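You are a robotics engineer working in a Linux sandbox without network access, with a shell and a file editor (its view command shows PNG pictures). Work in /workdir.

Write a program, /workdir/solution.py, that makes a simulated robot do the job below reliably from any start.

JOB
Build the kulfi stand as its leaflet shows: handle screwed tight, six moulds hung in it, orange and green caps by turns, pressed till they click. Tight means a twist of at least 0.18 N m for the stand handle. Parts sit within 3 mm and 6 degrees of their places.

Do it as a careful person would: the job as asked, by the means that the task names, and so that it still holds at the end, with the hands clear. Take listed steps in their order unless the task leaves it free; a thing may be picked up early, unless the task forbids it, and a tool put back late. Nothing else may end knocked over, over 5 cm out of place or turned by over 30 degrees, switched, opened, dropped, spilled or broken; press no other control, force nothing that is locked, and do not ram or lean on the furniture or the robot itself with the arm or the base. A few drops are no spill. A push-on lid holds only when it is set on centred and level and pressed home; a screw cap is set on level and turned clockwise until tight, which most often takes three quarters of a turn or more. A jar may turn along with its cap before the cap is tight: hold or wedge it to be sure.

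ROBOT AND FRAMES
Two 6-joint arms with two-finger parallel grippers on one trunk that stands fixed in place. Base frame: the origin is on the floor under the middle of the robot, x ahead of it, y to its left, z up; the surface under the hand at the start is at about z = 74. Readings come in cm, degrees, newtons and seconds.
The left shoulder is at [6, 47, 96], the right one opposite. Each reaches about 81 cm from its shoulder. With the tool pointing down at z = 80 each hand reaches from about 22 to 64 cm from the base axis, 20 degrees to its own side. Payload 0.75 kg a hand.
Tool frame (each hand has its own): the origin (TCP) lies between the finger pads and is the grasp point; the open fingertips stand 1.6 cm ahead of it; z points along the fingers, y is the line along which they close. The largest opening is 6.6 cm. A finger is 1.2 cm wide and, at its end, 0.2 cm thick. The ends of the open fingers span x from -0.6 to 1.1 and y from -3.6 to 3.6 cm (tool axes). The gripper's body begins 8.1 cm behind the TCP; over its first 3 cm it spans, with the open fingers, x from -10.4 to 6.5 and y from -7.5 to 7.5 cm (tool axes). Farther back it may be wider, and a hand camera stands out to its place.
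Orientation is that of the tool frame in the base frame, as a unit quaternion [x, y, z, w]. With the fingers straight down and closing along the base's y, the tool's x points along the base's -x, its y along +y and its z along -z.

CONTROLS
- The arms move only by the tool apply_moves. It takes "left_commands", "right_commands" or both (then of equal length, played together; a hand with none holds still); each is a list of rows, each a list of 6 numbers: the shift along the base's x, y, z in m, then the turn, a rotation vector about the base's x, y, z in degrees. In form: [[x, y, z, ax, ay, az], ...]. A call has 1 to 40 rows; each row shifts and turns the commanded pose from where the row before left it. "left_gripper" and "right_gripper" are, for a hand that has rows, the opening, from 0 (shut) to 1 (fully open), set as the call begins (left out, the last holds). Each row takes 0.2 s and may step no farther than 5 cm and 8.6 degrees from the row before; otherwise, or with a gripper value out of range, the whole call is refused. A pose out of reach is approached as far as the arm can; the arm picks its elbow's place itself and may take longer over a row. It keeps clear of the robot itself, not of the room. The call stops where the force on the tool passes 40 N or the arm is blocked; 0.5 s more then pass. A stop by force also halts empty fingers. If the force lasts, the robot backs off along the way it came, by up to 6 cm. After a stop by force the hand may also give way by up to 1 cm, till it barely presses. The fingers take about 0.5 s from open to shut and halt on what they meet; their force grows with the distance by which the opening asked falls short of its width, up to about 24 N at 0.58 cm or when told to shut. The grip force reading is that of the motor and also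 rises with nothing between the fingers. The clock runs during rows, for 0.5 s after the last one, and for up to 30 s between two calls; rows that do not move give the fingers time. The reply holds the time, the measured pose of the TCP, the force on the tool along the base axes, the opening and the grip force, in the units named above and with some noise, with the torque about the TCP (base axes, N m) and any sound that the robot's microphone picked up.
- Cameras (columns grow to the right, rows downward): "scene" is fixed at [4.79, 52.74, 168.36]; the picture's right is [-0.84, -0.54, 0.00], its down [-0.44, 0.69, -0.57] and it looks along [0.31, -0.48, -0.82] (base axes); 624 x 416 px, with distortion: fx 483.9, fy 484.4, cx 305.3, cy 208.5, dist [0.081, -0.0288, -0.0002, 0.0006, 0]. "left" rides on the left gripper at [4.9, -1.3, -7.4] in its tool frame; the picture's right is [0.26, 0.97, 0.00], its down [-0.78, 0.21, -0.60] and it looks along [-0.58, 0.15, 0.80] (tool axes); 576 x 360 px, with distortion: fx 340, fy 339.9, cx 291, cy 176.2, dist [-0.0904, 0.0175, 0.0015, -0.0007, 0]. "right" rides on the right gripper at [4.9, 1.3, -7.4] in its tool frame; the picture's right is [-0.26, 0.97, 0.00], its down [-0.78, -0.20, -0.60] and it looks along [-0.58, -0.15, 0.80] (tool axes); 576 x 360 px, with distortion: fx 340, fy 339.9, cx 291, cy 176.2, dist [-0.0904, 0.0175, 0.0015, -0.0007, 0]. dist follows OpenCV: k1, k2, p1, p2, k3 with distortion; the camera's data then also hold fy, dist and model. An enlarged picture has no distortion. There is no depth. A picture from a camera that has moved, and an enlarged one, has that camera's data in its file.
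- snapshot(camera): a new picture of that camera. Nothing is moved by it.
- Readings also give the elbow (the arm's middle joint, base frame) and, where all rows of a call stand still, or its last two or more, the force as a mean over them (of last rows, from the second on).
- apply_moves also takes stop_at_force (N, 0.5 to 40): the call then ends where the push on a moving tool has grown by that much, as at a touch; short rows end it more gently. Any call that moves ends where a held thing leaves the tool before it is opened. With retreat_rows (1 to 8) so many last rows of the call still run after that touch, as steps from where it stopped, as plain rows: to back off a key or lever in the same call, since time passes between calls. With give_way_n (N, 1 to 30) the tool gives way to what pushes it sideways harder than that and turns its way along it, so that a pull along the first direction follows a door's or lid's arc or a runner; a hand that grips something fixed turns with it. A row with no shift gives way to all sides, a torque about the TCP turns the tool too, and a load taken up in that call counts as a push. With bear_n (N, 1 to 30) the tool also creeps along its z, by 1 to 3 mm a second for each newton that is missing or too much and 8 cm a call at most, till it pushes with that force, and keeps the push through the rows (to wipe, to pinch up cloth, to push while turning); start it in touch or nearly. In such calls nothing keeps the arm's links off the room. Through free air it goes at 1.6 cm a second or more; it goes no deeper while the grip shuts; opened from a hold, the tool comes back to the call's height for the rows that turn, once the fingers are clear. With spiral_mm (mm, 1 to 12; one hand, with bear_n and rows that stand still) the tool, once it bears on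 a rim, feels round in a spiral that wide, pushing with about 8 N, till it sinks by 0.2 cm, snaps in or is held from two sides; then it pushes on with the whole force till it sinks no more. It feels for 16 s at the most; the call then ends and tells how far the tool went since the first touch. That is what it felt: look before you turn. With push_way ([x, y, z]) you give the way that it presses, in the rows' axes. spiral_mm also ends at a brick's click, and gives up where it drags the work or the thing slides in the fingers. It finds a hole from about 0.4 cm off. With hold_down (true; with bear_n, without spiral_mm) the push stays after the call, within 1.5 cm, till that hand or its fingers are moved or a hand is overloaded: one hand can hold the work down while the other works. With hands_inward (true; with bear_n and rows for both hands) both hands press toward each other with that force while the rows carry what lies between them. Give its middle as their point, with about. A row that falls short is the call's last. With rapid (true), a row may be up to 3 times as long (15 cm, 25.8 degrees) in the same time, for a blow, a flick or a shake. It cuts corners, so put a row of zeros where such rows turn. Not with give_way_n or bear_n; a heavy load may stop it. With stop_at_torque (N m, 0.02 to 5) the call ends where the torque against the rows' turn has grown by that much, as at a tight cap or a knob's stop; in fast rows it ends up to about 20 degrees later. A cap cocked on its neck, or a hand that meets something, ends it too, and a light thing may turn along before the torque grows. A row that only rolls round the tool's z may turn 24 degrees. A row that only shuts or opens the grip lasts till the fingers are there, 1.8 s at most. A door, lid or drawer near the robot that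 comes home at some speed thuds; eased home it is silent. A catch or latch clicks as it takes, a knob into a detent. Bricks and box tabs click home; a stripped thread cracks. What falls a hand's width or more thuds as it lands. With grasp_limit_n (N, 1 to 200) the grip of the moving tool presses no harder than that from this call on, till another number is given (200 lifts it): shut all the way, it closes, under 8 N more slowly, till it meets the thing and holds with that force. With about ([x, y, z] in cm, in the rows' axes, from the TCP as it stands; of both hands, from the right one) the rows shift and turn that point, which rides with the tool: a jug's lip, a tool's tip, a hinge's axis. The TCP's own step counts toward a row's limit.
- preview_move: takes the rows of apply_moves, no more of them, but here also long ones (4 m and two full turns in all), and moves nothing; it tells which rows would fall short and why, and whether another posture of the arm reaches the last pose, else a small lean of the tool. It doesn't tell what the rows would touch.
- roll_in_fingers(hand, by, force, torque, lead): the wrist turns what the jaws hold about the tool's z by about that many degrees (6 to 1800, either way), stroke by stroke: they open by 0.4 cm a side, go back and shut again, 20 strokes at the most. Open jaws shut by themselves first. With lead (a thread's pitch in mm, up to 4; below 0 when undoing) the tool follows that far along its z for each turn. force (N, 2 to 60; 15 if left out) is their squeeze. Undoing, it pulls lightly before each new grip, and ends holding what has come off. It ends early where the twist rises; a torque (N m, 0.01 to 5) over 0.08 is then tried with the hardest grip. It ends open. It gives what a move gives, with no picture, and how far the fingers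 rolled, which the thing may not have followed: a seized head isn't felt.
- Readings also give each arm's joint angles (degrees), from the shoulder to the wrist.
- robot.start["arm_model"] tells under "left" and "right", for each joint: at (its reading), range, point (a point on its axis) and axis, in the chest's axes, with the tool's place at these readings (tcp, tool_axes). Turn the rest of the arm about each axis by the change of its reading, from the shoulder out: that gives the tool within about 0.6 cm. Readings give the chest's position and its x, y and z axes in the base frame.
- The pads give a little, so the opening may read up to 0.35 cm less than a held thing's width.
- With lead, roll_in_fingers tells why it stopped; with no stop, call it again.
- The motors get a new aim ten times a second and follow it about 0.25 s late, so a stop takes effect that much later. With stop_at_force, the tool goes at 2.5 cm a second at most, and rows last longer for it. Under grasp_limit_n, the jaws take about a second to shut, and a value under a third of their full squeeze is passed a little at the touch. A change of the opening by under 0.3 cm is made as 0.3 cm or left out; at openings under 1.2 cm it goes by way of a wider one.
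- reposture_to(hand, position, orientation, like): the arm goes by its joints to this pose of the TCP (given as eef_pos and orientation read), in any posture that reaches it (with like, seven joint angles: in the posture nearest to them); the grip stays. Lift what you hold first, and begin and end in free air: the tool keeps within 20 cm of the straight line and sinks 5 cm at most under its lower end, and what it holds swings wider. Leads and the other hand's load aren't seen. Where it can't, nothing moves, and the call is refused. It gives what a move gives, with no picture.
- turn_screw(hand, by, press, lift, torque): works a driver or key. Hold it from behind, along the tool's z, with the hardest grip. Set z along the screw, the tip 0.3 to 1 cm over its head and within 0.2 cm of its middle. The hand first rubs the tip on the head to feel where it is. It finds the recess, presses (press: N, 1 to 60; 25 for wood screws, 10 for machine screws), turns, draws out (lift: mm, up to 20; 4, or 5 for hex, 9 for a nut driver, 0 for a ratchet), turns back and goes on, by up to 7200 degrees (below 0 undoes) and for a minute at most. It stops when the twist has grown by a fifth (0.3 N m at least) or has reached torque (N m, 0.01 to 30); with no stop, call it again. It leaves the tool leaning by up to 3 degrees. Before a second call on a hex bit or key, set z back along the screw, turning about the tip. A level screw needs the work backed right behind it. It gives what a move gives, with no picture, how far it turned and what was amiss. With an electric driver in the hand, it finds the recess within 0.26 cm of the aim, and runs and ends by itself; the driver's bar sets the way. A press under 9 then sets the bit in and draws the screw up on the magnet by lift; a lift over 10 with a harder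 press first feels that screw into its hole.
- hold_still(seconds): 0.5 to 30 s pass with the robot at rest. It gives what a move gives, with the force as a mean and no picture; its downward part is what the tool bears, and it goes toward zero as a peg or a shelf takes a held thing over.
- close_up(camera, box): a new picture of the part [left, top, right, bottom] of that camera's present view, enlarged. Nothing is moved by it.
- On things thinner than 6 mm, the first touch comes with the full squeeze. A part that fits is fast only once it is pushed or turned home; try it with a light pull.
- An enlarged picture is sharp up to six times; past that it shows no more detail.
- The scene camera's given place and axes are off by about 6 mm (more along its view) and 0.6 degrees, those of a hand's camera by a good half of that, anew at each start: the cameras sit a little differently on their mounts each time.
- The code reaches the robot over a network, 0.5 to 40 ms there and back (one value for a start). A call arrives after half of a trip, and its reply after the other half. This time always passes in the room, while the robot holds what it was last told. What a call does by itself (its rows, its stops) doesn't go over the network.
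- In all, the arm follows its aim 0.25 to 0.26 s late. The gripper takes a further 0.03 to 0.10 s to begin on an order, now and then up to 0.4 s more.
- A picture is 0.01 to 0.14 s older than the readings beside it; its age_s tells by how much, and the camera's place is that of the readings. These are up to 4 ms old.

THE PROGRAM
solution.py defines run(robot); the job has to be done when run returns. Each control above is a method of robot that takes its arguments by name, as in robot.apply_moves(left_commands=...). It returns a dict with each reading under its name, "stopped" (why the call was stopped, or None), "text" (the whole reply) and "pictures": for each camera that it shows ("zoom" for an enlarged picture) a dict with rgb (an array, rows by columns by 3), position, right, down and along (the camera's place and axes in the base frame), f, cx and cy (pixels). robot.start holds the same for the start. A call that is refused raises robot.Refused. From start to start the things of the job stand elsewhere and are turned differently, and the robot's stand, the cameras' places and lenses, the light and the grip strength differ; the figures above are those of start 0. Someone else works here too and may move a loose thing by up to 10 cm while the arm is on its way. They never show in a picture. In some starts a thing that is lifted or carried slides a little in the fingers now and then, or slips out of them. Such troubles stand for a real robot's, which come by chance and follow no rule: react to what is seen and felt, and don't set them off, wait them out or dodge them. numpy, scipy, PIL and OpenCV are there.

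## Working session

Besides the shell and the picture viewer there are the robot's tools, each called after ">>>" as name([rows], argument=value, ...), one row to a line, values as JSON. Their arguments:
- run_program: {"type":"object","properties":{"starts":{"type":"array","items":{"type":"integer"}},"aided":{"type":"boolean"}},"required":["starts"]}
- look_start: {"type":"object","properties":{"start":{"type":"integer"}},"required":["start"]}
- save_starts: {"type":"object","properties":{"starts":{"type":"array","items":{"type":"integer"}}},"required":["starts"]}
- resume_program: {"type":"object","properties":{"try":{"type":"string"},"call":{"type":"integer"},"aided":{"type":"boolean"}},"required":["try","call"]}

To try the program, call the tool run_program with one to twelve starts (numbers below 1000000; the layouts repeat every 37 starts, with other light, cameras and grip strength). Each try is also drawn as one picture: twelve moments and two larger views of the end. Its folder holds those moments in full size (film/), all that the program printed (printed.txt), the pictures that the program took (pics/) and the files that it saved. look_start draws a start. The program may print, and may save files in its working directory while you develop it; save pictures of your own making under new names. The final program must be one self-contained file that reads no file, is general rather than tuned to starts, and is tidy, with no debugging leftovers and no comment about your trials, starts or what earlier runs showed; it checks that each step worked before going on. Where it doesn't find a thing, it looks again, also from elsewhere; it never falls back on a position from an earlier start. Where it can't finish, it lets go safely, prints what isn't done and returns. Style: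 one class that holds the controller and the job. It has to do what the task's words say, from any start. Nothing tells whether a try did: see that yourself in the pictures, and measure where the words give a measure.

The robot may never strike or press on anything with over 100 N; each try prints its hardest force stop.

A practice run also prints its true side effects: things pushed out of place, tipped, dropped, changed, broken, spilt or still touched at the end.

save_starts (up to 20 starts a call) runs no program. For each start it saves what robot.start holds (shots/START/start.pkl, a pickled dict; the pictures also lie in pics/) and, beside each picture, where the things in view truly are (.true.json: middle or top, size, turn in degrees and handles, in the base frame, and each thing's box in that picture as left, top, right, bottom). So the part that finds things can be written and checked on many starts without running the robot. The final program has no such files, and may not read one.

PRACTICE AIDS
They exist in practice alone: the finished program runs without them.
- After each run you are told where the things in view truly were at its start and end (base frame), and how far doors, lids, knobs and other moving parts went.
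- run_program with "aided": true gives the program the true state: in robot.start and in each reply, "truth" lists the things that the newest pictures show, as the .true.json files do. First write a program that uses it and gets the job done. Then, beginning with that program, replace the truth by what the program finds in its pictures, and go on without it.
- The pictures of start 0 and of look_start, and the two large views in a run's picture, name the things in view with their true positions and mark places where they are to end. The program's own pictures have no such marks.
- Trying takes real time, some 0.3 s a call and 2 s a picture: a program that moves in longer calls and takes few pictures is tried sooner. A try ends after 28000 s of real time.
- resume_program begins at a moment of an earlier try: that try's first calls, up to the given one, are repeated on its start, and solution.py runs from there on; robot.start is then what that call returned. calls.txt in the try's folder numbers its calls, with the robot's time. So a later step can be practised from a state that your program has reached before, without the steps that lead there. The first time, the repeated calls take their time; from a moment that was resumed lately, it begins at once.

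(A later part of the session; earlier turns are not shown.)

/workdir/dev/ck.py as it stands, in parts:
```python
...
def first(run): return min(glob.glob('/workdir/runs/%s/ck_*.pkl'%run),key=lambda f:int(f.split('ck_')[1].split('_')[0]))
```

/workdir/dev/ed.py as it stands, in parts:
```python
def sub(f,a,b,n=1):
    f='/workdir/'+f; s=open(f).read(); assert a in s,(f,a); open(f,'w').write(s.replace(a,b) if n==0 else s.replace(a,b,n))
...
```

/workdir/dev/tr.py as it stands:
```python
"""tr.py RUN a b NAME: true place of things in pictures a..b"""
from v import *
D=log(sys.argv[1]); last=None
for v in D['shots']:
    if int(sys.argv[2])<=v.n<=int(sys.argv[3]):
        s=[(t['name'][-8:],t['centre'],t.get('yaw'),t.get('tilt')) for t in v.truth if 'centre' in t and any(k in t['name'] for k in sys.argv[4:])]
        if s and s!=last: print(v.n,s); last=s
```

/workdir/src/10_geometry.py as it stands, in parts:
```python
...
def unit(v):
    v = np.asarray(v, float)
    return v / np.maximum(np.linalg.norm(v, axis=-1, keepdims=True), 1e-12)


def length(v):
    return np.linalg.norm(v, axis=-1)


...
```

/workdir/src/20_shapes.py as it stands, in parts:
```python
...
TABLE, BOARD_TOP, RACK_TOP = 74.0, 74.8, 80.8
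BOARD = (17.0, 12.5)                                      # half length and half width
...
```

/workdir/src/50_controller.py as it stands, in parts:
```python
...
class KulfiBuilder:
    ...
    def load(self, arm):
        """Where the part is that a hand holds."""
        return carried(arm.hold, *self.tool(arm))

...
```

```bash
cd /workdir && cat src/70_job.py src/90_run.py
```

```text
    # ------------------------------------------------------------ the stand

    def rod_tip(self):
        return top_of(self.part_named('foot'))

    def rod_goal(self, kind):
        """A part's seat on the rod; its way there starts high enough for the rod to show beneath it."""
        seat = point_on(self.part_named('foot'), ROD_SEATS[kind])
        hover = self.rod_tip()[2] - seat[2] + 2.2 + 0.6 * SHAPES[kind].profile[:, 0].max()
        return thing(kind, seat, np.eye(3), way=np.outer(np.linspace(1, hover, 4), UP))

    def fit_at(self, part, origin, yaw=0.0):
        part.origin, part.frame, part.place = origin, spin(2, yaw), 'fitted'

    def shift_stand(self, shift, angle=0.0):
        pivot, rotation = self.rod_tip(), spin(2, angle)
        for part in self.fitted(*PARTS):
            part.origin, part.frame = pivot + shift + rotation @ (part.origin - pivot), rotation @ part.frame

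    def measure_stand(self, views, shift=0.25, yaws=(0,), places=()):
        """Moves all that is fitted to where the views show the stand, near where it was or at one of the places.

        False if they don't show it.
        """
        foot, *riders = self.fitted(*PARTS)
        blockers = self.blockers(foot, *riders) + bodies_of(self.load(arm) for arm in self.arms if arm.held)
        riders = [seen_from(part, foot.origin, foot.frame) for part in riders]
        spread = np.diag([shift, shift, 0.25, 0.3, 0.3, 9 * shift])
        fits = [(fit(thing('foot', place, spin(2, yaw) @ foot.frame), views, spread, blockers, riders), abs(yaw))
                for place, yaw in product([foot.origin, *places], yaws if self.fitted('disc') else (0,))]
        found = max(fits, key=lambda pair: pair[0].support - 0.0003 * pair[1])[0]
        if found.support < 0.36 or found.evidence < 80:
            return False
        self.shift_stand(top_of(found) - top_of(foot), turn_of(found.frame @ foot.frame.T)[2])
        return True

    def view_stand(self, count=2):
        """Looks at the whole stand from several sides, and around it if it has been moved. Gives the views, or none."""
        for distances in ((28, 35), (36, 42), (28, 35)):
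            views = self.look_at(self.rod_tip() - 2 * UP, 11, count, distances, (35, 50, 62))
            if self.measure_stand(views, 0.8, (0, 20, -20)):
                return views
            self.search_stand()
        return []

    def search_stand(self):
        """Finds the stand anew near where it was."""
        foot, key = self.part_named('foot'), self.fitted('foot', 'disc')[-1]
        views = self.look_at(key.origin, 30, 4, (36, 42), (10, 25, 40))
        level = key.origin[2] - (BOARD_TOP if key.kind == 'disc' else TABLE)
        guesses = search([key.kind], key.origin, 12, views, rise=level)[:3] if views else []
        places = [np.r_[guess.origin[:2], foot.origin[2]] for _, guess in guesses]
        self.measure_stand(views, 0.6, range(-180, 180, 20), places)

    def sight(self, arm, point):
        """Measures where the stand is below the held part, in pictures of both that the other hand takes.

        False if the stand doesn't show where it is thought to be.
        """
        load = self.load(arm)
        views = self.look_at((point + load.origin) / 2, length(point - load.origin) / 2 + 4.5, 2, (26, 33, 42),
                             (55, 64, 72), [self.other(arm)]) or [self.picture(arm)]
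        disagreement = middle_of(load) - middle_of(self.measure_hold(arm, views, (0.25, 0.25, 0.25)))
        seen = self.measure_stand(views)
        self.shift_stand(disagreement * seen)
        arm.hold.origin += disagreement @ self.tool(arm)[1]
        return seen

    def slip_over(self, arm, base):
        """Lowers the held part over the top of the rod or of a mould, taking aim anew till that enters it."""
        hover = self.load(arm).origin
        for shifts in PECKS:
            if not self.sight(arm, top_of(base)):
                break
            for tip in top_of(base) + shifts:
                self.settle_at(arm, *self.placing_pose(arm, tip + 0.4 * UP, UP), arm.hold.origin, 0.12)
                above = self.lower(arm, tip - 1.1 * UP, UP, 0.3)
                if not self.still_holds(arm):
                    return False
                if above < 0.68:
                    return True
                self.glide(arm, *self.placing_pose(arm, tip + 3 * UP, UP), settle=1)
                self.measure_hold(arm, [self.picture(arm)])
            self.glide(arm, *self.placing_pose(arm, hover, UP), settle=1)
        return False

    # ------------------------------------------------------------ the steps of the leaflet

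    def choose_site(self, foot):
        """The straight way on the table to the best site for the foot, and the loose parts that lie in that way."""
        loose, radius = self.others(foot)[1:], foot.shape.profile[0, 0]
        sites, _ = self.free_sites(radius + 0.3, foot, *loose)
        ways = np.linspace(foot.origin * [1, 1, 0] + TABLE * UP, sites, 30)
        gaps = np.array([KDTree(skin_of(part)[:, :2]).query(ways[..., :2])[0] for part in loose]) - radius
        in_way = (gaps.min(1) < np.minimum(gaps[:, 0] - 0.1, 0.7)) | (gaps[:, -1] < 1.5)
        rims = ways[:, :, None] + (radius - 0.3) * heading(np.arange(0, 360, 15.0))
        near, far = np.sort([length((sites - shoulder(arm.side))[:, :2]) for arm in self.arms], 0)
        cost = (0.1 * far + 1.5 * np.maximum(near - 54, 0) + (self.ground(rims) > TABLE).any(2).sum(0) * 5
                + np.where(in_way, 1.5, 0.1 * np.maximum(4.5 - gaps[:, -1], 0) ** 2).sum(0))
        return ways[:, cost.argmin()], [part for part, blocks in zip(loose, in_way[:, cost.argmin()]) if blocks]

    def plan_slide(self, foot, way):
        """The cheapest grasp on the rod with which an arm follows a way, and that arm's turn along it; or None."""
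        points, options = self.obstacles(foot), []
        spot = thing('foot', foot.origin, np.eye(3), way=UP[None], misses=foot.misses)
        for arm, (hold, cost) in product(self.arms, holds_for('foot')):
            sights = bearing(way - shoulder(arm.side))
            for visit in self.visits(arm, hold, [spot]):
                visit.turns = spin(2, sights - sights[0])
                qs = self.joints_for(arm, *tool_for(hold, way, visit.turns @ visit.frame @ hold.frame))
                visit.cost, visit.laden = visit.cost + cost + np.maximum(2 - joint_room(qs).min() / 7, 0) ** 2, qs[::3]
                if joint_room(qs).min() > 1 and abs(np.diff(qs, axis=0)).max() < 15:
                    options.append(visit)
        return self.best_visit(sorted(options, key=lambda each: each.cost), points)

    def place_foot(self):
        """Slides the foot, which is too heavy to lift at arm's length, to where both hands reach it well."""
        foot = self.part_named('foot')
        for _ in range(6):
            self.free_hands()
            if not self.locate(foot):
                return False
            way, in_way = self.choose_site(foot)
            if in_way:
                area = np.concatenate([circle(place, UP, 9, 24)[0] for place in way[::3]] + [way])
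                if not self.put_aside(in_way[0], area):
                    return False
            elif length(way[-1] - way[0]) < 2 and foot.place == 'confirmed':
                self.fit_at(foot, foot.origin)
                return True
            else:
                visit = length(way[-1] - way[0]) >= 2 and self.plan_slide(foot, way)
                if visit and self.grip(foot, visit):
                    self.note_hold(visit.arm, foot)
                    tcp, frame = self.tool(visit.arm)
                    places = way + visit.turns @ (tcp - foot.origin * [1, 1, 0] - TABLE * UP) + 0.1 * UP
                    self.follow(visit.arm, self.joints_for(visit.arm, places, visit.turns @ frame), settle=1,
                                touching=True)
                    self.release(visit.arm, visit.opening)
                foot.misses += 1
                self.confirm(foot)
        return False

    def thread(self, kind):
        """Puts the sleeve, the disc or the handle on the rod."""
        part = self.part_named(kind)
        if part.place != 'hand' and self.locate(part) and self.nested(part) and self.check_seat(part):
            return True
        visit = self.deliver([part], [self.rod_goal(kind)])
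        if not visit:
            return False
        arm = visit.arm
        if self.slip_over(arm, self.part_named('foot')):
            start = self.load(arm).origin
            way = start[2] - self.rod_goal(kind).origin[2]
            for sunk in np.linspace(0, way, int(way / 1.2) + 2)[1:] if kind != 'handle' else ():
                if self.lower(arm, start - sunk * UP, UP) > 0.5:
                    break
            self.release(arm, visit.opening)
        return not arm.held and self.check_seat(part)

    def check_seat(self, part):
        """Looks whether a part sits in its place on the rod; the handle may still stand on top of its thread."""
        views, goal = self.view_stand(), self.rod_goal(part.kind)
        spread = np.diag([0.1, 0.1, 0.4, 1, 1, 6])
        guesses = [thing(part.kind, nest, spin(2, yaw))
                   for nest, yaw in product(self.nests(part.kind), (0, 20, 40) if part.kind == 'disc' else (0,))]
        found = max((fit(guess, views, spread, self.blockers(guess, part)) for guess in guesses), key=lambda f: f.support)
        above = found.origin[2] - goal.origin[2]
        if found.support * tint_of(found, views, self.blockers(found, part)) < 0.3 or not self.nested(found):
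            part.place = 'lost'
        elif above < (THREAD + 0.35 if part.kind == 'handle' else 0.35):
            self.fit_at(part, goal.origin + above * UP * (part.kind == 'handle'), bearing(found.frame[:, 0]))
        else:
            self.move_to(part, found)
            part.place = 'confirmed'
        return part.place == 'fitted'

    def roll(self, arm, to, sink=0.0, **options):
        """Turns the wrist to an angle, counted clockwise from above, while the hand sinks by so much."""
        tcp, frame = self.tool(arm, arm.aim)
        lowered = self.joints_for(arm, tcp - sink * UP, frame)
        if sink:
            self.command(arm, [arm.aim, lowered])
        return self.command(arm, [arm.aim, np.r_[arm.aim[:5], arm.side * to]], 2.8, settle=2, **options)

    def tighten(self, arm):
        """Turns the gripped handle on slowly, pressing the stand to the table. Gives the greatest twist felt."""
        twist = 0.0
        for sink in (0.4, 0.3, 0, 0.3, 0, 0.3, 0, 0):
            self.roll(arm, arm.side * arm.aim[5] + 3, sink)
            twist = max(twist, arm.torque[2])
            if twist > 2 * TIGHT:
                break
        return twist

    def screw_handle(self):
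        """Screws the handle down, stroke by stroke, till it is tight and sits on the disc's hub."""
        handle = self.part_named('handle')
        spot = thing('handle', handle.origin, np.eye(3), way=UP[None], misses=handle.misses)
        visits = [visit for arm in self.arms for visit in self.visits(arm, hold_of('handle', 7.15, 0.6, 0, 0), [spot])
                  if arm.side * visit.empty[0, 5] < -130]
        visit = self.best_visit(sorted(visits, key=lambda each: each.cost), self.obstacles(handle))
        twist = 0.0
        if visit and self.grip(handle, visit):
            arm = visit.arm
            for _ in range(10):
                if not self.roll(arm, STROKE, 0.13, stop_at_torque=0.15) or arm.torque[2] > 0.12:
                    twist = self.tighten(arm)
                if twist > 1.5 * TIGHT:
                    break
                self.set_grip(arm, visit.opening)
                self.roll(arm, -STROKE)
                self.set_grip(arm, 0, settle=1)
            self.set_grip(arm, visit.opening)
            self.withdraw(arm)
        handle.misses += 1
        self.tight = (self.check_seat(handle) and twist > 1.5 * TIGHT
                      and handle.origin[2] < self.rod_goal('handle').origin[2] + 0.3)
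        return self.tight

    def disc_holes(self):
        return self.holes()[len(RACK_HOLES):]

    def note_hung(self):
        """Counts the moulds that are seen to hang in the disc as fitted."""
        for mould, hole in product(self.unfitted('mould'), self.disc_holes()):
            def hangs():
                return length((hole - point_on(mould, HANG)) * [1, 1, 0.7]) < 0.7 and tilt_of(mould) < 7

            near = mould.place != 'hand' and length(hole - point_on(mould, HANG)) < 2
            if near and (mould.place == 'doubtful' or not hangs()):
                self.confirm(mould)
            if mould.place in ('loose', 'confirmed') and hangs():
                self.fit_at(mould, hole - HANG * UP)

    def hang_mould(self):
        """Hangs one more mould in the disc: lying ones first, wherever they get; then the far holes are filled."""
        before = len(self.fitted('mould'))
        self.note_hung()
        moulds = self.unfitted('mould')
        holes = sorted((hole for hole in self.free_holes() if length(self.disc_holes() - hole).min() < 1),
                       key=lambda hole: -length(hole - self.rack.origin))
        lying = [mould for mould in moulds if tilt_of(mould) > 45 or mould.place == 'hand']
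        for parts, goals in ((lying, holes), (moulds, holes[:1]), (moulds, holes), (self.fitted('mould'), holes[:1])):
            arm = parts and self.fetch(parts, self.hole_spots(goals))
            if arm:
                visit = self.bring(arm, self.hole_spots(goals))
                if visit and (self.measure_stand([self.picture(arm)])
                              or self.sight(arm, point_on(visit.spot, HANG))):
                    hole = min(self.disc_holes(), key=lambda each: length(each - visit.spot.origin))
                    self.put(arm, self.hole_spots([hole])[0], visit.opening)
                break
        self.note_hung()
        return len(self.fitted('mould')) > before

    def press_home(self, arm, seat):
        """Presses the held cap down ever harder till it clicks."""
        seat = np.r_[self.load(arm).origin[:2], seat[2]]
        pushes = iter(np.arange(0, 30, 2.5))
        while 'snap' not in self.heard and arm.force[2] < HARDEST_PRESS and (push := next(pushes, None)) is not None:
            self.lower(arm, seat - 0.3 * UP, UP, push=push)
        self.lower(arm, seat + 0.1 * UP, UP)
        return 'snap' in self.heard

    def cap_mould(self):
        """Presses a cap on one more mould, in the colour that its place in the ring asks for."""
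        caps = self.fitted(*CAPS)
        bare = [mould for mould in self.fitted('mould') if all(length((cap.origin - mould.origin)[:2]) > 3 for cap in caps)]
        mould = max(bare, key=lambda each: length(each.origin - self.cap_board.origin))
        kinds = CAPS
        if caps:
            steps = angle_between(*((each.origin - self.rod_tip()) * [1, 1, 0] for each in (mould, caps[0]))) / 60
            kinds = [CAPS[(CAPS.index(caps[0].kind) + round(steps)) % 2]]
        seat = top_of(mould) - CAP_DEPTH * UP
        visit = self.deliver(self.unfitted(*kinds), [thing(kinds[0], seat, np.eye(3), way=np.outer([1.5, 4], UP))])
        if not visit:
            return False
        arm, cap = visit.arm, visit.arm.held
        self.heard = ''
        if not self.slip_over(arm, mould) or not self.press_home(arm, top_of(mould) - CAP_DEPTH * UP):
            return False
        self.release(arm, visit.opening)
        self.fit_at(cap, top_of(mould) - CAP_DEPTH * UP)
        return True

    # ------------------------------------------------------------ the whole job

    def steps_left(self):
        """What is still to be done, in the leaflet's order: its description, its parts and the step that does it."""
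        steps = [('stand the foot in reach', self.unfitted('foot'), self.place_foot)]
        steps += [(f'put the {kind} on the rod', self.unfitted(kind), partial(self.thread, kind)) for kind in ROD_SEATS]
        steps += [('screw the handle tight', [] if self.tight else [self.part_named('handle')], self.screw_handle),
                  ('hang the moulds', self.unfitted('mould'), self.hang_mould),
                  ('press the caps on', self.unfitted(*CAPS), self.cap_mould)]
        return [Record(words=words, parts=parts, do=do) for words, parts, do in steps if parts]

    def inspect(self):
        """Looks the finished stand over. A cap that doesn't show in its place counts as lost."""
        views = self.view_stand(3)
        for cap in self.fitted(*CAPS) if views else ():
            found = self.rate(cap, views, cap)
            if found.rating < 0.7 or length(found.origin - cap.origin) > 0.5:
                cap.place = 'lost'
        return bool(views) and not self.steps_left()

    def assemble(self):
        """Does one step after the other, and tries again where one fails. True once the stand is seen to be right."""
        failures = 0
        for _ in range(60):
            steps = self.steps_left()
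            if not steps and self.inspect():
                return True
            failures = 0 if steps and steps[0].do() else failures + 1
            self.awkward = failures > 2
            if failures == 9:
                break
            if failures and self.fitted('foot'):
                self.view_stand()
            if steps and failures in (2, 5, 7):
                self.free_hands()
                self.make_room([part for part in steps[0].parts if part.place != 'fitted'])
        self.free_hands()
        return False

    def build(self):
        self.survey()
        self.calibrate()
        self.take_stock()
        for part in self.parts:
            self.locate(part)
        done = self.assemble()
        for arm in self.arms:
            self.travel(arm, HOME)
        if done:
            print('The kulfi stand is built.')
        else:
            print('Not done:', ', '.join(step.words for step in self.steps_left()) or 'check the finished stand')


def run(robot):
    KulfiBuilder(robot).build()
```

```bash
cd /workdir && cat dev/harness.py dev/full.py dev/build.py dev/ed.py dev/ck.py dev/x9.py; cat a q; cat dev/v.py dev/t24.py
```

```text
import pickle,time,traceback,os,glob,sys
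np.set_printoptions(precision=2,suppress=True,linewidth=200)
def slim(v): return Record(**{k:(cv2.imencode('.png',x)[1] if k=='rgb' and x.ndim==3 else x) for k,x in vars(v).items() if k not in('lab','features','maps','free')})
def fat(v): v.rgb=cv2.imdecode(v.rgb,cv2.IMREAD_COLOR); return v
class Packer(pickle.Pickler):
    def persistent_id(s,o):
        for k,v in SHAPES.items():
            if o is v: return k
class Unpacker(pickle.Unpickler):
    def persistent_load(s,k): return SHAPES[k]
def brief(x):
    if isinstance(x,Record):
        if hasattr(x,'take'): return 'plan(%.2f %s -> %s)'%(x.cost,brief(x.take),brief(x.put))
        if hasattr(x,'laden'): return 'visit(%s lean%.0f tilt%.0f az%.0f c%.2f o%.1f)'%(x.arm.name,angle_between(x.hold.frame[:,2],-UP)*np.sign(x.hold.frame[0,2]),angle_between(x.frame[:,2],-UP),bearing(x.frame[:,0]),x.cost,x.opening)
        if hasattr(x,'side') and hasattr(x,'aim'): return x.name
        if hasattr(x,'rgb'): return 'pic%d'%getattr(x,'n',0)
        if hasattr(x,'kind'): return '%s%s t%.1f'%(x.kind,middle_of(x),tilt_of(x))+''.join(' %s%.2f'%(k[0],getattr(x,k)) for k in('support','rating','doubt') if hasattr(x,k))
    if isinstance(x,(list,tuple)): return '['+', '.join(map(brief,x[:2]))+(' ..%d'%len(x) if len(x)>2 else '')+']'
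    if isinstance(x,np.ndarray): return str(x) if x.size<=6 else '*'
    return '%.2f'%x if isinstance(x,float) else str(x)
class Dev(KulfiBuilder):
    awkward=False; limit=2000; rates=[]
    def __init__(s,robot):
        s.calls=[]; s.shots=[]; s.t0=time.time(); s.n=0; s.now=robot.start['time_s']; s.depth=0; s.quiet=0; s.latest=[]
        super().__init__(robot)
    def call(s,control,**kw):
        r=super().call(control,**kw); s.n+=1; s.now=r.get('time_s',s.now)
        s.calls.append(dict(n=s.n,control=control,kw={k:v for k,v in kw.items() if 'commands' not in k},reply={k:v for k,v in r.items() if k not in('pictures','truth')},aims=[a.aim.copy() for a in s.arms],qs=[a.q.copy() for a in s.arms]))
        if r.get('truth') and r.get('pictures'): s.latest=r['truth']
        if control=='preview_move':
            if 'fall short' in r['text']: s.say('PREVIEW',r['text'][:200])
            return r
        if 'out of reach' in r['text']: s.say('SHORT',[l for l in r['text'].split('\n') if 'out of reach' in l][0])
        if r.get('stopped'): s.say('STOPPED',control,r['stopped'])
        if control=='reposture_to' and s.n>10: s.say('resync',kw['hand'])
        if s.n>s.limit: raise RuntimeError('too many calls')
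        ex=[l for l in r['text'].split('\n') if l.strip() and l.split(':')[0] not in r and control not in('snapshot','close_up') and 'allow' not in l and not l.startswith('Moved')]
        if ex: s.say('TEXT',control,ex)
        if r.get('heard'): s.say('HEARD',r['heard'])
        return r
    def say(s,*a): print('[%d %.0fs]'%(s.n,s.now)+' '*s.depth,*[brief(x) for x in a],flush=True)
    def tru(s,p):
        T=[t for t in s.latest if 'centre' in t and p.kind in t['name']]
        return min(T,key=lambda t:length(middle_of(p)-t['centre'])) if T else dict(centre=[np.nan]*3,tilt=np.nan,yaw=np.nan)
    def off(s,p): t=s.tru(p); return 'off%s tilt%s'%(middle_of(p)-t['centre'],t['tilt'])
    def picture(s,arm,zoom=None):
        v=super().picture(arm,zoom); v.n=s.n; v.truth=s.latest
        w=slim(v); w.model=[(p.kind,p.origin.copy(),p.frame.copy(),p.place) for p in s.parts]+[(a.held.kind,*[getattr(carried(a.hold,*s.tool(a)),k) for k in('origin','frame')],'held') for a in s.arms if a.held]
        s.shots.append(w); return v
    def rate(s,guess,views,replaces=None):
        f=KulfiBuilder.rate(s,guess,views,replaces); T=[t for v in views for t in getattr(v,'truth',[]) if 'centre' in t and f.kind in t['name']]
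        e=min([middle_of(f)-t['centre'] for t in T],key=length,default=np.full(3,99.))
        if f.rating>.3: s.rates.append((s.n,f.kind,tilt_of(f),f.support,f.rating,f.evidence,len(views),sys._getframe(1).f_code.co_name,e,None,f.doubt))
        if not s.quiet: s.say('rate',f,'n%d'%f.evidence,e)
        return f
    def checkpoint(s,name):
        state={k:v for k,v in vars(s).items() if k not in('robot','calls','shots','views','reply','t0','lenses')}
        state['lenses']={k:slim(v) for k,v in s.lenses.items()}
        if not os.path.exists('views.pkl'): pickle.dump([slim(v) for v in s.views],open('views.pkl','wb'))
        Packer(open('ck_%d_%s.pkl'%(s.n,name),'wb')).dump(state); s.say('CHECKPOINT',name)
    def restore(s):
        if s.now<5: return None
        best=[]
        for f in glob.glob('/workdir/runs/*/ck_*.pkl'):
            if os.path.dirname(f)==os.getcwd(): continue
            try: st=Unpacker(open(f,'rb')).load()
            except Exception: continue
            best.append((abs(st['now']-s.now)+sum(abs(a.q-b.q).sum() for a,b in zip(st['arms'],s.arms))-1e-9*os.path.getmtime(f),f))
        f=min(best)[1]; vars(s).update(Unpacker(open(f,'rb')).load()); s.views=[fat(v) for v in pickle.load(open(os.path.dirname(f)+'/views.pkl','rb'))]
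        for v in s.lenses.values(): fat(v)
        s.note(s.robot.start); s.depth=0; s.say('RESTORED',f); return f.split('_')[-1][:-4]
    def save(s):
        pickle.dump(dict(rates=s.rates,calls=s.calls,shots=s.shots,errors=[a.errors for a in s.arms],scenery=s.scenery,start={k:v for k,v in s.robot.start.items() if k!='pictures'}),open('log.pkl','wb'))
def traced(name,enter=False):
    def method(s,*a,**kw):
        if enter and not s.quiet: s.say('>',name,*a)
        s.depth+=enter; s.quiet+=name in QUIET
        try: r=getattr(KulfiBuilder,name)(s,*a,**kw)
        finally: s.depth-=enter; s.quiet-=name in QUIET
        if not s.quiet and not(name in FAILS and r): s.say(name,*([] if enter or name in BARE else a),'=',r,*([s.off(r)] if isinstance(r,Record) and hasattr(r,'support') else []))
        return r
    if hasattr(KulfiBuilder,name): setattr(Dev,name,method)
QUIET=('take_stock','candidates','plan_move'); FAILS=('travel','glide','settle_at','still_holds'); BARE=('plan_move','measure_stand','sight','rate','measure_hold','plan_transfer','lift','bring','choose_site','plan_slide','candidates','search_for','look_at','confirm','slip_over','check_seat','grip','press_home')
for n in ('search_stand','measure_hold','plan_transfer','lift','bring','sight','confirm','look_at','release','measure_stand','slip_over','search_for','tighten','grip','check_seat','plan_slide','choose_site','press_home','inspect')+FAILS+QUIET: traced(n)
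for n in ('take','fetch','set_down','put','make_room','put_aside','place_foot','thread','screw_handle','hang_mould','cap_mould'): traced(n,True)
def run(robot):
    d=Dev(robot)
    try: experiment(d)
    except Exception: print("\n".join(traceback.format_exc().split("\n")[-14:]))
    d.say('real %.0f s, cpu %.0f s'%(time.time()-d.t0,time.process_time())); d.save(); print('\n'*3000)
_fit=fit
def fit(*a,**kw):
    f=_fit(*a,**kw)
    if sys._getframe(1).f_code.co_name=='measure_stand' and f.kind!='mould': print('      stand fit s%.2f n%d views%d'%(f.support,f.evidence,len(a[1])))
    return f
def short(t): return '%s %s tilt%s z%s'%(t.get('name'),t['centre'],t['tilt'],t.get('foot_top_z'))
def verdict(d):
    T={}
    for v in d.shots[-4:]:
        for t in v.truth:
            if 'centre' in t: T[t['name'],tuple(np.round(np.array(t['centre'])/1.0)) if 'cap' in t['name'] or 'mould' in t['name'] else 0]=t
    if not T: return 'unaided'
    T=list(T.values()); get=lambda k:[t for t in T if k in t['name']]
    if not get('foot'): return 'no foot'
    c=np.array(get('foot')[0]['centre']); z=get('foot')[0]['foot_top_z'][0]; out=[]
    for k,h,r in (('sleeve',1.2,0),('disc',7,0),('handle',9,0),('mould',1.8,6.2),(' cap',9.2,6.2)):
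        ok=[t for t in get(k) if abs(length((t['centre']-c)[:2])-r)<.3 and abs(t['foot_top_z'][0]-z-h)<.15 and t['tilt']<4]
        out.append('%s%d'%(k.strip()[0],len(ok)))
    return ' '.join(out)+' '+''.join(t['name'][0] for t in sorted(ok,key=lambda t:bearing(t['centre']-c)))
class Full(Dev):
    def locate(s,p):
        ok=super().locate(p); s.lost=getattr(s,'lost',0)+(not ok)
        if s.lost>1: raise RuntimeError('lost for good: '+p.kind)
        return ok
    def steps_left(s):
        steps=super().steps_left()
        if s.n>s.last_ck+3 and not any(a.held for a in s.arms): s.last_ck=s.n; s.checkpoint(steps[0].words.split()[0 if 'rod' not in steps[0].words else 2] if steps else 'end'); s.save()
        return steps
    def lower(s,arm,*a,**kw):
        r=KulfiBuilder.lower(s,arm,*a,**kw); s.say('lower',a[0],kw.get('push',''),'=',r,'F',arm.force); return r
    def take_stock(s):
        super().take_stock(); s.say('stock',' '.join('%s:%s'%(p.kind,p.place) for p in s.parts if p.place!='loose'))
def experiment(d):
    d.__class__=Full; d.last_ck=0
    if d.restore():
        d.say('assemble =',d.assemble()); [d.travel(a,HOME) for a in d.arms]
    else: d.build()
    d.say('VERDICT',verdict(d))
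import sys,glob
src=''.join(open(f).read() for f in sorted(glob.glob('/workdir/src/[0-8]*.py')))
if len(sys.argv)>1: src+='\n\n'+open('/workdir/dev/harness.py').read()+''.join(open(f).read() for f in sys.argv[1:])
else: src+=open('/workdir/src/90_run.py').read()
compile(src,'solution.py','exec'); open('/workdir/solution.py','w').write(src)
def sub(f,a,b,n=1):
    f='/workdir/'+f; s=open(f).read(); assert a in s,(f,a); open(f,'w').write(s.replace(a,b) if n==0 else s.replace(a,b,n))
def method(f,name,new):
    """replace a method (or module function) by name"""
    import re
    f='/workdir/'+f; s=open(f).read()
    m=re.search(r'^( *)def %s\(.*?(?=^\n*(?:\1(?:def |@|# -----)|[^ \n])|\Z)'%name,s,re.S|re.M); assert m,name
    end=m.end(); body=s[m.start():end].rstrip('\n')+'\n'
    open(f,'w').write(s[:m.start()]+new.strip('\n')+'\n'*bool(new.strip())+s[m.start()+len(body)+(0 if new.strip() else 1):])
import sys,glob,pickle,time,os; sys.path.insert(0,'/workdir')
import solution as S; from solution import *
def load(f,views=True):
    d=Dev.__new__(Dev); vars(d).update(Unpacker(open(f,'rb')).load()); d.quiet=1; d.calls=[]; d.shots=[]
    if views: d.views=[fat(v) for v in pickle.load(open(os.path.dirname(f)+'/views.pkl','rb'))]
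    return d
def first(run): return min(glob.glob('/workdir/runs/%s/ck_*.pkl'%run),key=lambda f:int(f.split('ck_')[1].split('_')[0]))
class X(Dev):
    def rummage(s,arm,origin):
        centre=s.joints_for(arm,*s.placing_pose(arm,origin,UP))
        tcps,frames=s.tool(arm,centre+np.r_[np.zeros((1,6)),np.eye(6)])
        places=tcps+frames@arm.hold.origin
        use=np.array([1,.05,.3,1,1,0])
        steps=np.linalg.pinv((places[1:]-places[0])*use[:,None])*use
        n=np.arange(38); spiral=np.minimum(np.minimum(.1+n*.009,.36),(37-n)*.12)[:,None]*heading(n*36.)
        s.follow(arm,centre+spiral@steps,touching=True,settle=1)
        return abs(spiral@steps).max(0)
    def slip_over(s,arm,base,depth):
        hover=carried(arm.hold,*s.tool(arm)).origin
        for k,off in enumerate((.3,.3,.3,.3,.4,.4,.4)):
            if k%2==0: s.sight(arm,top_of(base))
            tip=top_of(base)+off*heading(100.*k)
            s.settle_at(arm,*s.placing_pose(arm,tip+.5*UP,UP),arm.hold.origin,.06,.7)
            s.say('hover',carried(arm.hold,*s.tool(arm)).origin-top_of(base))
            above=s.lower(arm,tip-.8*UP,UP,.3); s.say('lower',above,arm.force,carried(arm.hold,*s.tool(arm)).origin-top_of(base))
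            t=s.now
            r=s.rummage(arm,tip-.8*UP)
            s.say('spiral %.1fs'%(s.now-t),carried(arm.hold,*s.tool(arm)).origin-top_of(base),arm.force,r)
            above=s.lower(arm,tip-1.2*UP,UP,.3); s.say('lower',above,arm.force,carried(arm.hold,*s.tool(arm)).origin-top_of(base))
            now=carried(arm.hold,*s.tool(arm)).origin
            s.glide(arm,*s.placing_pose(arm,np.r_[now[:2],hover[2]],UP),settle=1)
        raise RuntimeError('end')
def experiment(d):
    d.__class__=X; d.restore(); d.steps_left()[0].do()
#!/bin/bash
# a RUN START...: anomalies
r=$1; shift
for s in "$@"; do echo "== $s"; grep -v '^$' /workdir/runs/${r}_start$s/printed.txt | grep 'STOPPED\|PREVIEW\|SHORT\|TEXT\|= False\|plan_move = None\|bring = None\|plan_slide = None\|VERDICT\|Error\|Not done\|stock [a-z]\|real \|make_room\|put_aside\|search_stand\|thud\|crack\|tighten' | grep -v 'take = False\|search_for = False\|force on the tool changed' | sed 's/  */ /g; s/\[ /[/g; s/ \]/]/g' | cut -c1-${W:-110} | awk '{k=$0; sub(/^\[[0-9]+ [0-9]+s\]/,"",k); if(c[k]++<2) print}' | head -${N:-14}; done
#!/bin/bash
# q RUN START a b [grep -v pattern]: printed lines between two calls
grep -v '^$' /workdir/runs/$1_start$2/printed.txt | awk -F'[][ ]' -v a=$3 -v b=$4 '{if($1=="")n=$2} (n>=a && n<=b)' | grep -v "${5:-look_at\|CHECKP\| confirm\| sight\|lift = True\|take = True\| fetch = [lr]\|release\|search_for}" | sed 's/  */ /g; s/\[ /[/g; s/ \]/]/g' | cut -c1-${W:-150}
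# v.py RUN_or_START n n ... : pictures with the model drawn in (suffix r = raw)
from off import *
import os
def log(run):
    d=sorted(glob.glob('/workdir/runs/*_start'+run if '_' not in run else '/workdir/runs/'+run))[-1]
    D=pickle.load(open(d+'/log.pkl','rb')); D['by']={v.n:v for v in D['shots']}; D['dir']=d; return D
def shot(D,n):
    v=D['by'][n]
    if v.rgb.ndim<3: v.rgb=cv2.imdecode(v.rgb,cv2.IMREAD_COLOR)
    return v
def overlay(v,parts,z=1):
    im=cv2.resize(v.rgb[...,::-1],None,fx=z,fy=z,interpolation=cv2.INTER_CUBIC)
    for p in parts:
        if ((middle_of(p)-v.eye)@v.frame[:,2])>3: draw(v,outline(p,v.eye,.35)[0],im,(255,0,255) if getattr(p,'place','')=='held' else (255,0,0),z)
    return im
if __name__=='__main__':
    if os.path.exists('/workdir/tmp/a.png'): os.remove('/workdir/tmp/a.png')
    D=log(sys.argv[1]); ims=[]
    for a in sys.argv[2:]:
        v=shot(D,int(a.rstrip('r'))); z=(1 if len(sys.argv)>4 else 1.5)*576/v.rgb.shape[1] if len(sys.argv)>3 else 1152/v.rgb.shape[1]
        im=overlay(v,[] if a[-1]=='r' else [thing(k,o,f,place=p) for k,o,f,p in v.model if p not in('hand','lost')],z); cv2.putText(im,a,(5,20),0,.6,(0,255,0),2); ims.append(im)
    mont(ims,'/workdir/tmp/a.png',1 if len(ims)==1 else 2 if len(ims)<=4 else 3)
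from ck import *
for run in sys.argv[1:]:
    d=load(first(run)); f='/workdir/tmp/%s.pts.npy'%run
    if not os.path.exists(f):
        for v in d.views: v.features=keypoints(v)
        E=np.array([a.errors for a in d.arms]); e,_,P=bundle_adjust(d.views,E.copy()); P+=(E-e)[:,6:9].mean(0); np.save(f,P)
    points=np.load(f)
    points = points[((points > [15, -200, TABLE + 1.2]) & (points < [110, 200, 112])).all(1)]
    points = points[(length(points[:, None] - points) < 4).sum(1) >= 4]
    behind = points[points[:, 0] > min(d.rack.origin[0], d.cap_board.origin[0]) + BOARD[0]]
    corners = behind[np.random.default_rng(0).integers(len(behind), size=(3, 400))]
    normals = unit(np.cross(corners[1] - corners[0], corners[2] - corners[0]))
    on = (abs(behind @ normals.T - (corners[0] * normals).sum(1)) < 0.5) & (abs(normals[:, 0]) > 0.5)
    sheet = behind[on[:, on.sum(0).argmax()]]; y=np.sort(sheet[:,1]); mid=(d.rack.origin+d.cap_board.origin)/2
    print(run,len(behind),len(sheet),y[:4].round(),y[-6:].round(),'z',np.sort(sheet[:,2])[[0,-1]].round(),'mid',mid[:2].round(),'foot x',(d.leaflet[0].corners[np.abs(d.leaflet[0].corners[:,2]-74)<.01][:,0]-mid[0]).round(),'edge',round(d.table_edge.origin[0]-mid[0]))
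```

View /workdir/start0/pics/000_scene.png

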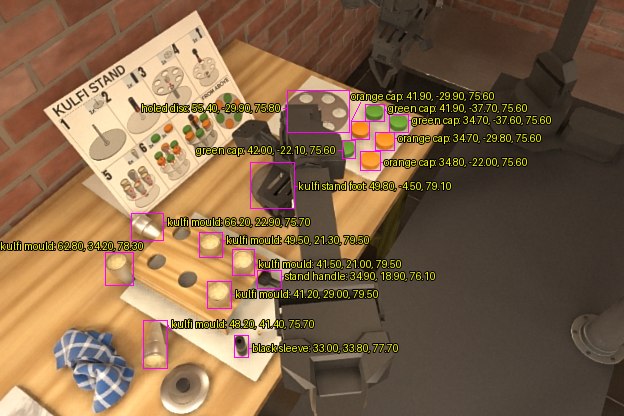

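```bash
cd /workdir
python3 dev/t24.py 028_start0 028_start2 028_start3 028_start4 028_start5 028_start6 025_start1 025_start27; ./a 028 0 2 3 5
```

```text
028_start0 361 334 [-20. -19. -18. -18.] [21. 21. 21. 21. 21. 23.] z [75. 98.] mid [47. -2.] foot x [22. 25.] edge -22
028_start2 302 288 [-14. -13. -12. -10.] [29. 29. 29. 29. 29. 29.] z [75. 95.] mid [52.  2.] foot x [25. 24.] edge -22
028_start3 178 173 [-12. -11. -11.  -9.] [27. 27. 27. 27. 28. 28.] z [76. 94.] mid [55.  2.] foot x [24. 24.] edge -21
028_start4 275 269 [-20. -20. -19. -19.] [20. 20. 34. 35. 35. 35.] z [75. 92.] mid [50. -2.] foot x [25. 21.] edge -20
028_start5 197 196 [-15. -15. -15. -15.] [24. 24. 24. 24. 24. 25.] z [75. 87.] mid [49. -2.] foot x [25. 25.] edge -20
028_start6 409 404 [-22. -21. -21. -21.] [18. 18. 19. 19. 19. 21.] z [76. 96.] mid [45. -1.] foot x [19. 21.] edge -21
025_start1 419 415 [-34. -34. -34. -33.] [5. 5. 5. 5. 6. 8.] z [75. 98.] mid [42. -7.] foot x [21. 26.] edge -22
025_start27 218 199 [-6. -6. -5. -5.] [31. 32. 32. 32. 32. 33.] z [75. 93.] mid [50.  8.] foot x [25. 26.] edge -20
== 0
[239 287s] check_seat = False
[239 287s] thread = False
[251 301s] plan_move = None
[251 301s] thread = False
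[257 325s] plan_move = None
[263 348s] > make_room [handle[35.44 19.2 76.29] t86.3]
[263 348s] > put_aside mould[42.12 21.28 79.8] t2.0 *
[293 378s] put_aside = True
[293 378s] make_room = None
[437 567s] tighten left = 0.38
[454 590s] grip = False
[524 703s] grip = False
[1011 1283s] VERDICT s1 d1 h1 m6 c6 ogogog
[1011 1283s] real 1660 s, cpu 233 s
== 2
[98 91s] stock mould:doubtful
[228 297s] > put_aside mould[49.44 12.91 75.7] t78.3 *
[264 336s] put_aside = True
[470 587s] PREVIEW left hand would fall short: row 4 (row 4: the arm would meet the other arm; short by 0.4 cm
[470 587s] glide left [35.81 3.35 90.74] * 0.60 = False
[471 587s] PREVIEW left hand would fall short: row 2, 3, 4, 5, 6 (row 2: the arm would meet the other arm; sho
[471 587s] glide left [30.5 1.99 90.25] * 1.50 = False
[536 658s] STOPPED apply_moves stopped in row 3 (left hand): the torque grew by the amount asked; the commande
[544 662s] tighten left = 0.54
[633 755s] bring = None
[633 755s] hang_mould = False
[660 790s] grip = False
[1131 1323s] press_home = False
[1131 1323s] cap_mould = False
== 3
[98 91s] stock orange cap:doubtful
[345 409s] STOPPED apply_moves stopped in row 3 (left hand): the torque grew by the amount asked; the commande
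[361 417s] tighten left = 0.40
[680 761s] plan_move = None
[680 761s] cap_mould = False
[688 785s] plan_move = None
[688 785s] cap_mould = False
[694 804s] > make_room [orange cap[49.18 -24.9 75.82] t1.0, orange cap[37.57 -25.43 75.73] t14.5 ..4]
[694 804s] > put_aside green cap[49.23 -32.69 75.76] t1.8 *
[727 837s] put_aside = True
[727 837s] make_room = None
[943 1087s] VERDICT s1 d1 h1 m6 c6 ogogog
[943 1087s] real 1441 s, cpu 139 s
== 5
[413 454s] STOPPED apply_moves stopped in row 5 (right hand): the torque grew by the amount asked; the command
[417 456s] tighten right = 0.39
[448 517s] STOPPED apply_moves stopped in row 12 (left hand): the held thing left the tool; the commanded pose
[448 517s] travel left [38.73 58.3 47.35 25.41 52.43 32.64] = False
[449 518s] still_holds left = False
[449 518s] bring = None
[449 518s] set_down = False
[699 817s] grip = False
[1022 1198s] VERDICT s1 d1 h1 m6 c6 gogogo
[1022 1198s] real 1581 s, cpu 177 s
```

```bash
cd /workdir && python3 - <<'EOF'
import sys; sys.path.insert(0,'dev')
from ed import *
sub('src/50_controller.py','''        sheet = behind[on[:, on.sum(0).argmax()]]
''','''        sheet = behind[on[:, on.sum(0).argmax()]]
        patch = connected_components(abs(sheet[:, 1:2] - sheet[:, 1]) < 5)[1]
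        sheet = sheet[patch == np.bincount(patch).argmax()]
''')
EOF
python3 - <<'EOF'
import numpy as np,glob
from scipy.sparse.csgraph import connected_components
import sys; sys.path.insert(0,'/workdir/dev')
from ck import *
for run in '028_start0 028_start2 028_start3 028_start4 028_start5 028_start6 025_start1 025_start27'.split():
    d=load(first(run),False); points=np.load('/workdir/tmp/%s.pts.npy'%run)
    points = points[((points > [15, -200, TABLE + 1.2]) & (points < [110, 200, 112])).all(1)]
    points = points[(length(points[:, None] - points) < 4).sum(1) >= 4]
    behind = points[points[:, 0] > min(d.rack.origin[0], d.cap_board.origin[0]) + BOARD[0]]
    corners = behind[np.random.default_rng(0).integers(len(behind), size=(3, 400))]
    normals = unit(np.cross(corners[1] - corners[0], corners[2] - corners[0]))
    on = (abs(behind @ normals.T - (corners[0] * normals).sum(1)) < 0.5) & (abs(normals[:, 0]) > 0.5)
    sheet = behind[on[:, on.sum(0).argmax()]]; y=np.sort(sheet[:,1]); g=np.diff(y); k=np.argsort(-g)[:4]
    print(run,[(round(y[i]),round(g[i],1)) for i in k], round(y[0]),round(y[-1]))
EOF
./q 028 0 180 300
```

```text
028_start0 [(21, np.float64(1.9)), (-13, np.float64(0.7)), (-20, np.float64(0.7)), (11, np.float64(0.7))] -20 23
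028_start2 [(-12, np.float64(2.0)), (-4, np.float64(1.5)), (-2, np.float64(1.3)), (-14, np.float64(1.2))] -14 29
028_start3 [(-11, np.float64(1.8)), (-4, np.float64(1.6)), (-5, np.float64(1.5)), (-7, np.float64(1.3))] -12 28
028_start4 [(20, np.float64(13.9)), (-18, np.float64(1.2)), (-12, np.float64(1.1)), (-13, np.float64(1.0))] -20 35
028_start5 [(-9, np.float64(1.5)), (-7, np.float64(1.5)), (-5, np.float64(1.3)), (-14, np.float64(1.3))] -15 25
028_start6 [(19, np.float64(1.7)), (-19, np.float64(1.0)), (-13, np.float64(1.0)), (-22, np.float64(1.0))] -22 21
025_start1 [(6, np.float64(2.1)), (-15, np.float64(0.8)), (3, np.float64(0.7)), (-32, np.float64(0.6))] -34 8
025_start27 [(2, np.float64(1.4)), (-3, np.float64(1.0)), (-2, np.float64(0.9)), (23, np.float64(0.9))] -6 33
[186 226s] measure_stand = True
[186 226s] check_seat = True
[186 226s] thread = True
[186 226s] > thread disc
[186 226s] > fetch [disc[56.21 -29.73 75.86] t0.3] [disc[33.99 1.37 82.19] t0.0]
[186 226s] plan_move = plan(0.20 visit(right lean-0 tilt0 az-159 c0.09 o4.0) -> visit(right lean-0 tilt0 az-120 c0.11 o4.0))
[186 226s] > take disc[56.21 -29.73 75.86] t0.3 visit(right lean-0 tilt0 az-159 c0.09 o4.0)
[190 230s] rate disc[56.19 -29.71 75.77] t0.1 s0.48 r1.09 d0.03 n171 [0.79 0.19 -0.03]
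[193 232s] rate disc[56.19 -29.72 75.75] t0.0 s0.50 r1.16 d0.02 n324 [0.79 0.18 -0.05]
[200 237s] grip = True
[203 239s] measure_hold = disc[56.32 -29.74 80.52] t0.5 s0.37 d0.07 off[0.82 0.16 -0.08] tilt0
[208 249s] resync right
[209 249s] measure_hold = disc[33.87 1.58 93.24] t0.4 s0.40 d0.07 off[0.47 0.08 0.04] tilt0
[209 249s] bring = visit(right lean0 tilt0 az-119 c0.11 o4.0)
[217 264s] measure_hold = disc[33.92 1.81 93.45] t0.3 s0.49 d0.02 off[0.52 0.31 0.25] tilt0
[217 264s] measure_stand = True
[221 269s] lower [33.92 1.16 83.08] = 0.66 F [-1.9 -3.6 4.5]
[221 269s] slip_over = True
[223 270s] lower [33.96 1.3 82.82] = 0.43 F [-1.3 -1.6 -0.8]
[225 272s] lower [33.96 1.3 81.9] = 0.70 F [-7.2 -8.9 6.5]
[239 287s] measure_stand = True
[239 287s] check_seat = False
[239 287s] thread = False
[245 294s] measure_stand = True
[245 294s] > thread disc
[251 301s] measure_stand = True
[251 301s] check_seat = True
[251 301s] thread = True
[251 301s] > thread handle
[251 301s] > fetch [handle[35.44 19.2 76.29] t86.3] [handle[34.02 1.37 87.41] t0.0]
[251 301s] plan_move = None
[251 301s] fetch = None
[251 301s] thread = False
[257 325s] measure_stand = True
[257 325s] > thread handle
[257 325s] > fetch [handle[35.44 19.2 76.29] t86.3] [handle[33.96 1.37 87.36] t0.0]
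[257 325s] plan_move = None
[257 325s] fetch = None
[257 325s] thread = False
[263 348s] measure_stand = True
[263 348s] > make_room [handle[35.44 19.2 76.29] t86.3]
[263 348s] > put_aside mould[42.12 21.28 79.8] t2.0 *
[263 348s] > fetch [mould[42.12 21.28 79.8] t2.0] [mould[42.1 21.32 79.51] t0.0, mould[49.8 29.6 79.49] t0.0 ..58]
[263 348s] plan_move = plan(0.17 visit(left lean-0 tilt2 az149 c0.10 o5.8) -> visit(left lean-0 tilt0 az165 c0.08 o5.8))
[263 348s] > take mould[42.12 21.28 79.8] t2.0 visit(left lean-0 tilt2 az149 c0.10 o5.8)
[267 356s] rate mould[42.24 21.18 79.58] t2.8 s0.70 r1.47 d0.05 n136 [0.74 0.18 0.08]
[270 358s] rate mould[42.1 21.29 79.9] t2.0 s0.67 r1.45 d0.02 n356 [0.6 0.29 0.4]
[277 363s] grip = True
[280 367s] measure_hold = mould[42.01 21.11 87.29] t0.5 s0.69 d0.03 off[0.51 0.31 0.29] tilt0
[283 370s] measure_hold = mould[49.92 29.56 86.99] t0.9 s0.71 d0.03 off[0.52 0.36 0.29] tilt0
[283 370s] bring = visit(left lean-1 tilt1 az165 c0.09 o5.8)
[283 370s] > put left mould[49.8 29.6 79.49] t0.0 5.80
[287 374s] lower [49.8 29.6 75.04] = 0.41 F [-1.7 0.7 7.7]
[293 378s] rate mould[49.9 29.59 79.77] t0.4 s0.70 r1.48 d0.04 n146 [0.6 0.29 0.27]
[293 378s] put = True
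[293 378s] put_aside = True
[293 378s] make_room = None
[293 378s] > thread handle
[293 378s] > fetch [handle[35.44 19.2 76.29] t86.3] [handle[33.97 1.39 87.36] t0.0]
[293 378s] plan_move = None
[293 378s] fetch = None
[293 378s] thread = False
[300 399s] measure_stand = True
[300 399s] > thread handle
[300 399s] > fetch [handle[35.44 19.2 76.29] t86.3] [handle[33.98 1.41 87.35] t0.0]
[300 399s] plan_move = plan(6.88 visit(left lean-70 tilt16 az-172 c2.31 o3.8) -> visit(left lean-70 tilt70 az45 c0.73 o3.8))
[300 399s] > take handle[35.44 19.2 76.29] t86.3 visit(left lean-70 tilt16 az-172 c2.31 o3.8)
```

```bash
cd /workdir && python3 dev/tr.py 028_start0 215 255 disc; ./q 028 0 440 460; ./q 028 0 512 528;  ./q 028 2 610 665
```

```text
217 [('led disc', [33.4, 1.5, 93.2], -50.0, 0)]
231 [('led disc', [33.4, 1.1, 82.0], -46.0, 0)]
[445 574s] resync left
[450 579s] measure_stand = True
[450 579s] check_seat = True
[450 579s] screw_handle = True
[450 579s] > hang_mould
[450 579s] > fetch [mould[48.67 41.8 75.9] t76.6, mould[66.8 23.2 75.8] t76.8] [mould[32.14 -4.53 80.2] t0.0, mould[27.88 -0.03 80.2] t0.0 ..6]
[450 579s] plan_move = plan(1.39 visit(left lean40 tilt37 az135 c0.48 o5.8) -> visit(left lean40 tilt40 az-135 c0.44 o5.8))
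[450 579s] > take mould[48.67 41.8 75.9] t76.6 visit(left lean40 tilt37 az135 c0.48 o5.8)
[454 590s] rate mould[48.55 41.91 75.94] t76.2 s0.65 r0.79 d0.04 n143 [0.35 0.51 0.24]
[454 590s] grip = False
[454 590s] take = False
[512 687s] lower [55.04 10.78 74.84] = 0.31 F [-4.1 3.2 5.2]
[518 691s] rate mould[54.44 6.69 75.82] t75.2 s0.60 r1.36 d0.06 n165 [0.54 0.29 0.12]
[518 691s] put = True
[518 691s] set_down = True
[518 691s] plan_move = plan(3.16 visit(right lean30 tilt50 az-62 c2.14 o5.8) -> visit(right lean30 tilt30 az150 c0.36 o5.8))
[518 691s] > take mould[54.44 6.69 75.82] t75.2 visit(right lean30 tilt50 az-62 c2.14 o5.8)
[524 703s] rate mould[54.61 6.85 76.13] t86.5 s0.47 r0.42 d0.06 n147 [0.71 0.45 0.43]
[524 703s] grip = False
[524 703s] take = False
[610 732s] lower [32.88 2.38 75.88] = 0.38 F [0.5 1.9 4.6]
[616 736s] rate mould[32.99 2.33 80.44] t1.6 s0.75 r1.58 d0.04 n153 [0.09 -0.37 0.34]
[616 736s] put = True
[616 736s] hang_mould = True
[616 736s] > hang_mould
[616 736s] > fetch [mould[66.12 39.56 79.46] t0.2, mould[58.29 33.16 79.9] t0.9 ..4] [mould[43.44 0.44 80.33] t0.0]
[616 736s] plan_move = plan(1.90 visit(left lean5 tilt4 az144 c0.13 o5.8) -> visit(left lean5 tilt5 az-15 c0.91 o5.8))
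[616 736s] > take mould[58.29 33.16 79.9] t0.9 visit(left lean5 tilt4 az144 c0.13 o5.8)
[619 743s] resync left
[620 743s] rate mould[58.71 33.12 79.63] t2.0 s0.61 r1.30 d0.05 n157 [0.71 -0.78 0.13]
[623 745s] rate mould[58.81 32.96 79.65] t5.0 s0.62 r1.36 d0.03 n390 [0.81 -0.94 0.15]
[630 751s] grip = True
[633 755s] measure_hold = mould[58.67 33.16 87.46] t0.9 s0.68 d0.03 off[0.47 -0.74 0.36] tilt0
[633 755s] bring = None
[633 755s] hang_mould = False
[636 758s] resync right
[640 762s] measure_stand = True
[640 762s] > hang_mould
[640 762s] > fetch [mould[58.81 32.96 79.65] t5.0] [mould[43.47 0.31 80.] t0.0, mould[34. 8.32 80.] t0.0 ..4]
[641 762s] measure_hold = mould[58.68 33.17 87.5] t0.9 s0.69 d0.03 off[0.48 -0.73 0.4] tilt0
[646 773s] measure_hold = mould[39.68 10.19 87.48] t0.6 s0.68 d0.03 off[0.18 -0.61 0.38] tilt1
[646 773s] bring = visit(left lean1 tilt1 az105 c0.10 o5.8)
[647 773s] measure_stand = True
[647 773s] > put left mould[39.79 10.49 80.31] t0.0 5.80
[651 777s] lower [39.79 10.49 75.86] = 0.36 F [-0.3 0.7 16.5]
[657 781s] rate mould[39.89 10.4 80.51] t0.7 s0.71 r1.50 d0.04 n152 [0.19 -0.5 0.41]
[657 781s] put = True
[657 781s] hang_mould = True
[657 781s] > hang_mould
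[657 781s] > fetch [mould[66.12 39.56 79.46] t0.2, mould[62.14 17.06 79.4] t0.2 ..3] [mould[43.4 0.38 80.31] t0.0]
[657 781s] plan_move = plan(2.13 visit(left lean5 tilt5 az20 c0.33 o5.8) -> visit(left lean5 tilt5 az-15 c0.94 o5.8))
[657 781s] > take mould[66.12 39.56 79.46] t0.2 visit(left lean5 tilt5 az20 c0.33 o5.8)
[660 790s] rate mould[66.09 39.17 78.76] t2.0 s0.64 r1.35 d0.05 n154 [0.29 -1.23 -0.34]
[660 790s] grip = False
[660 790s] take = False
```

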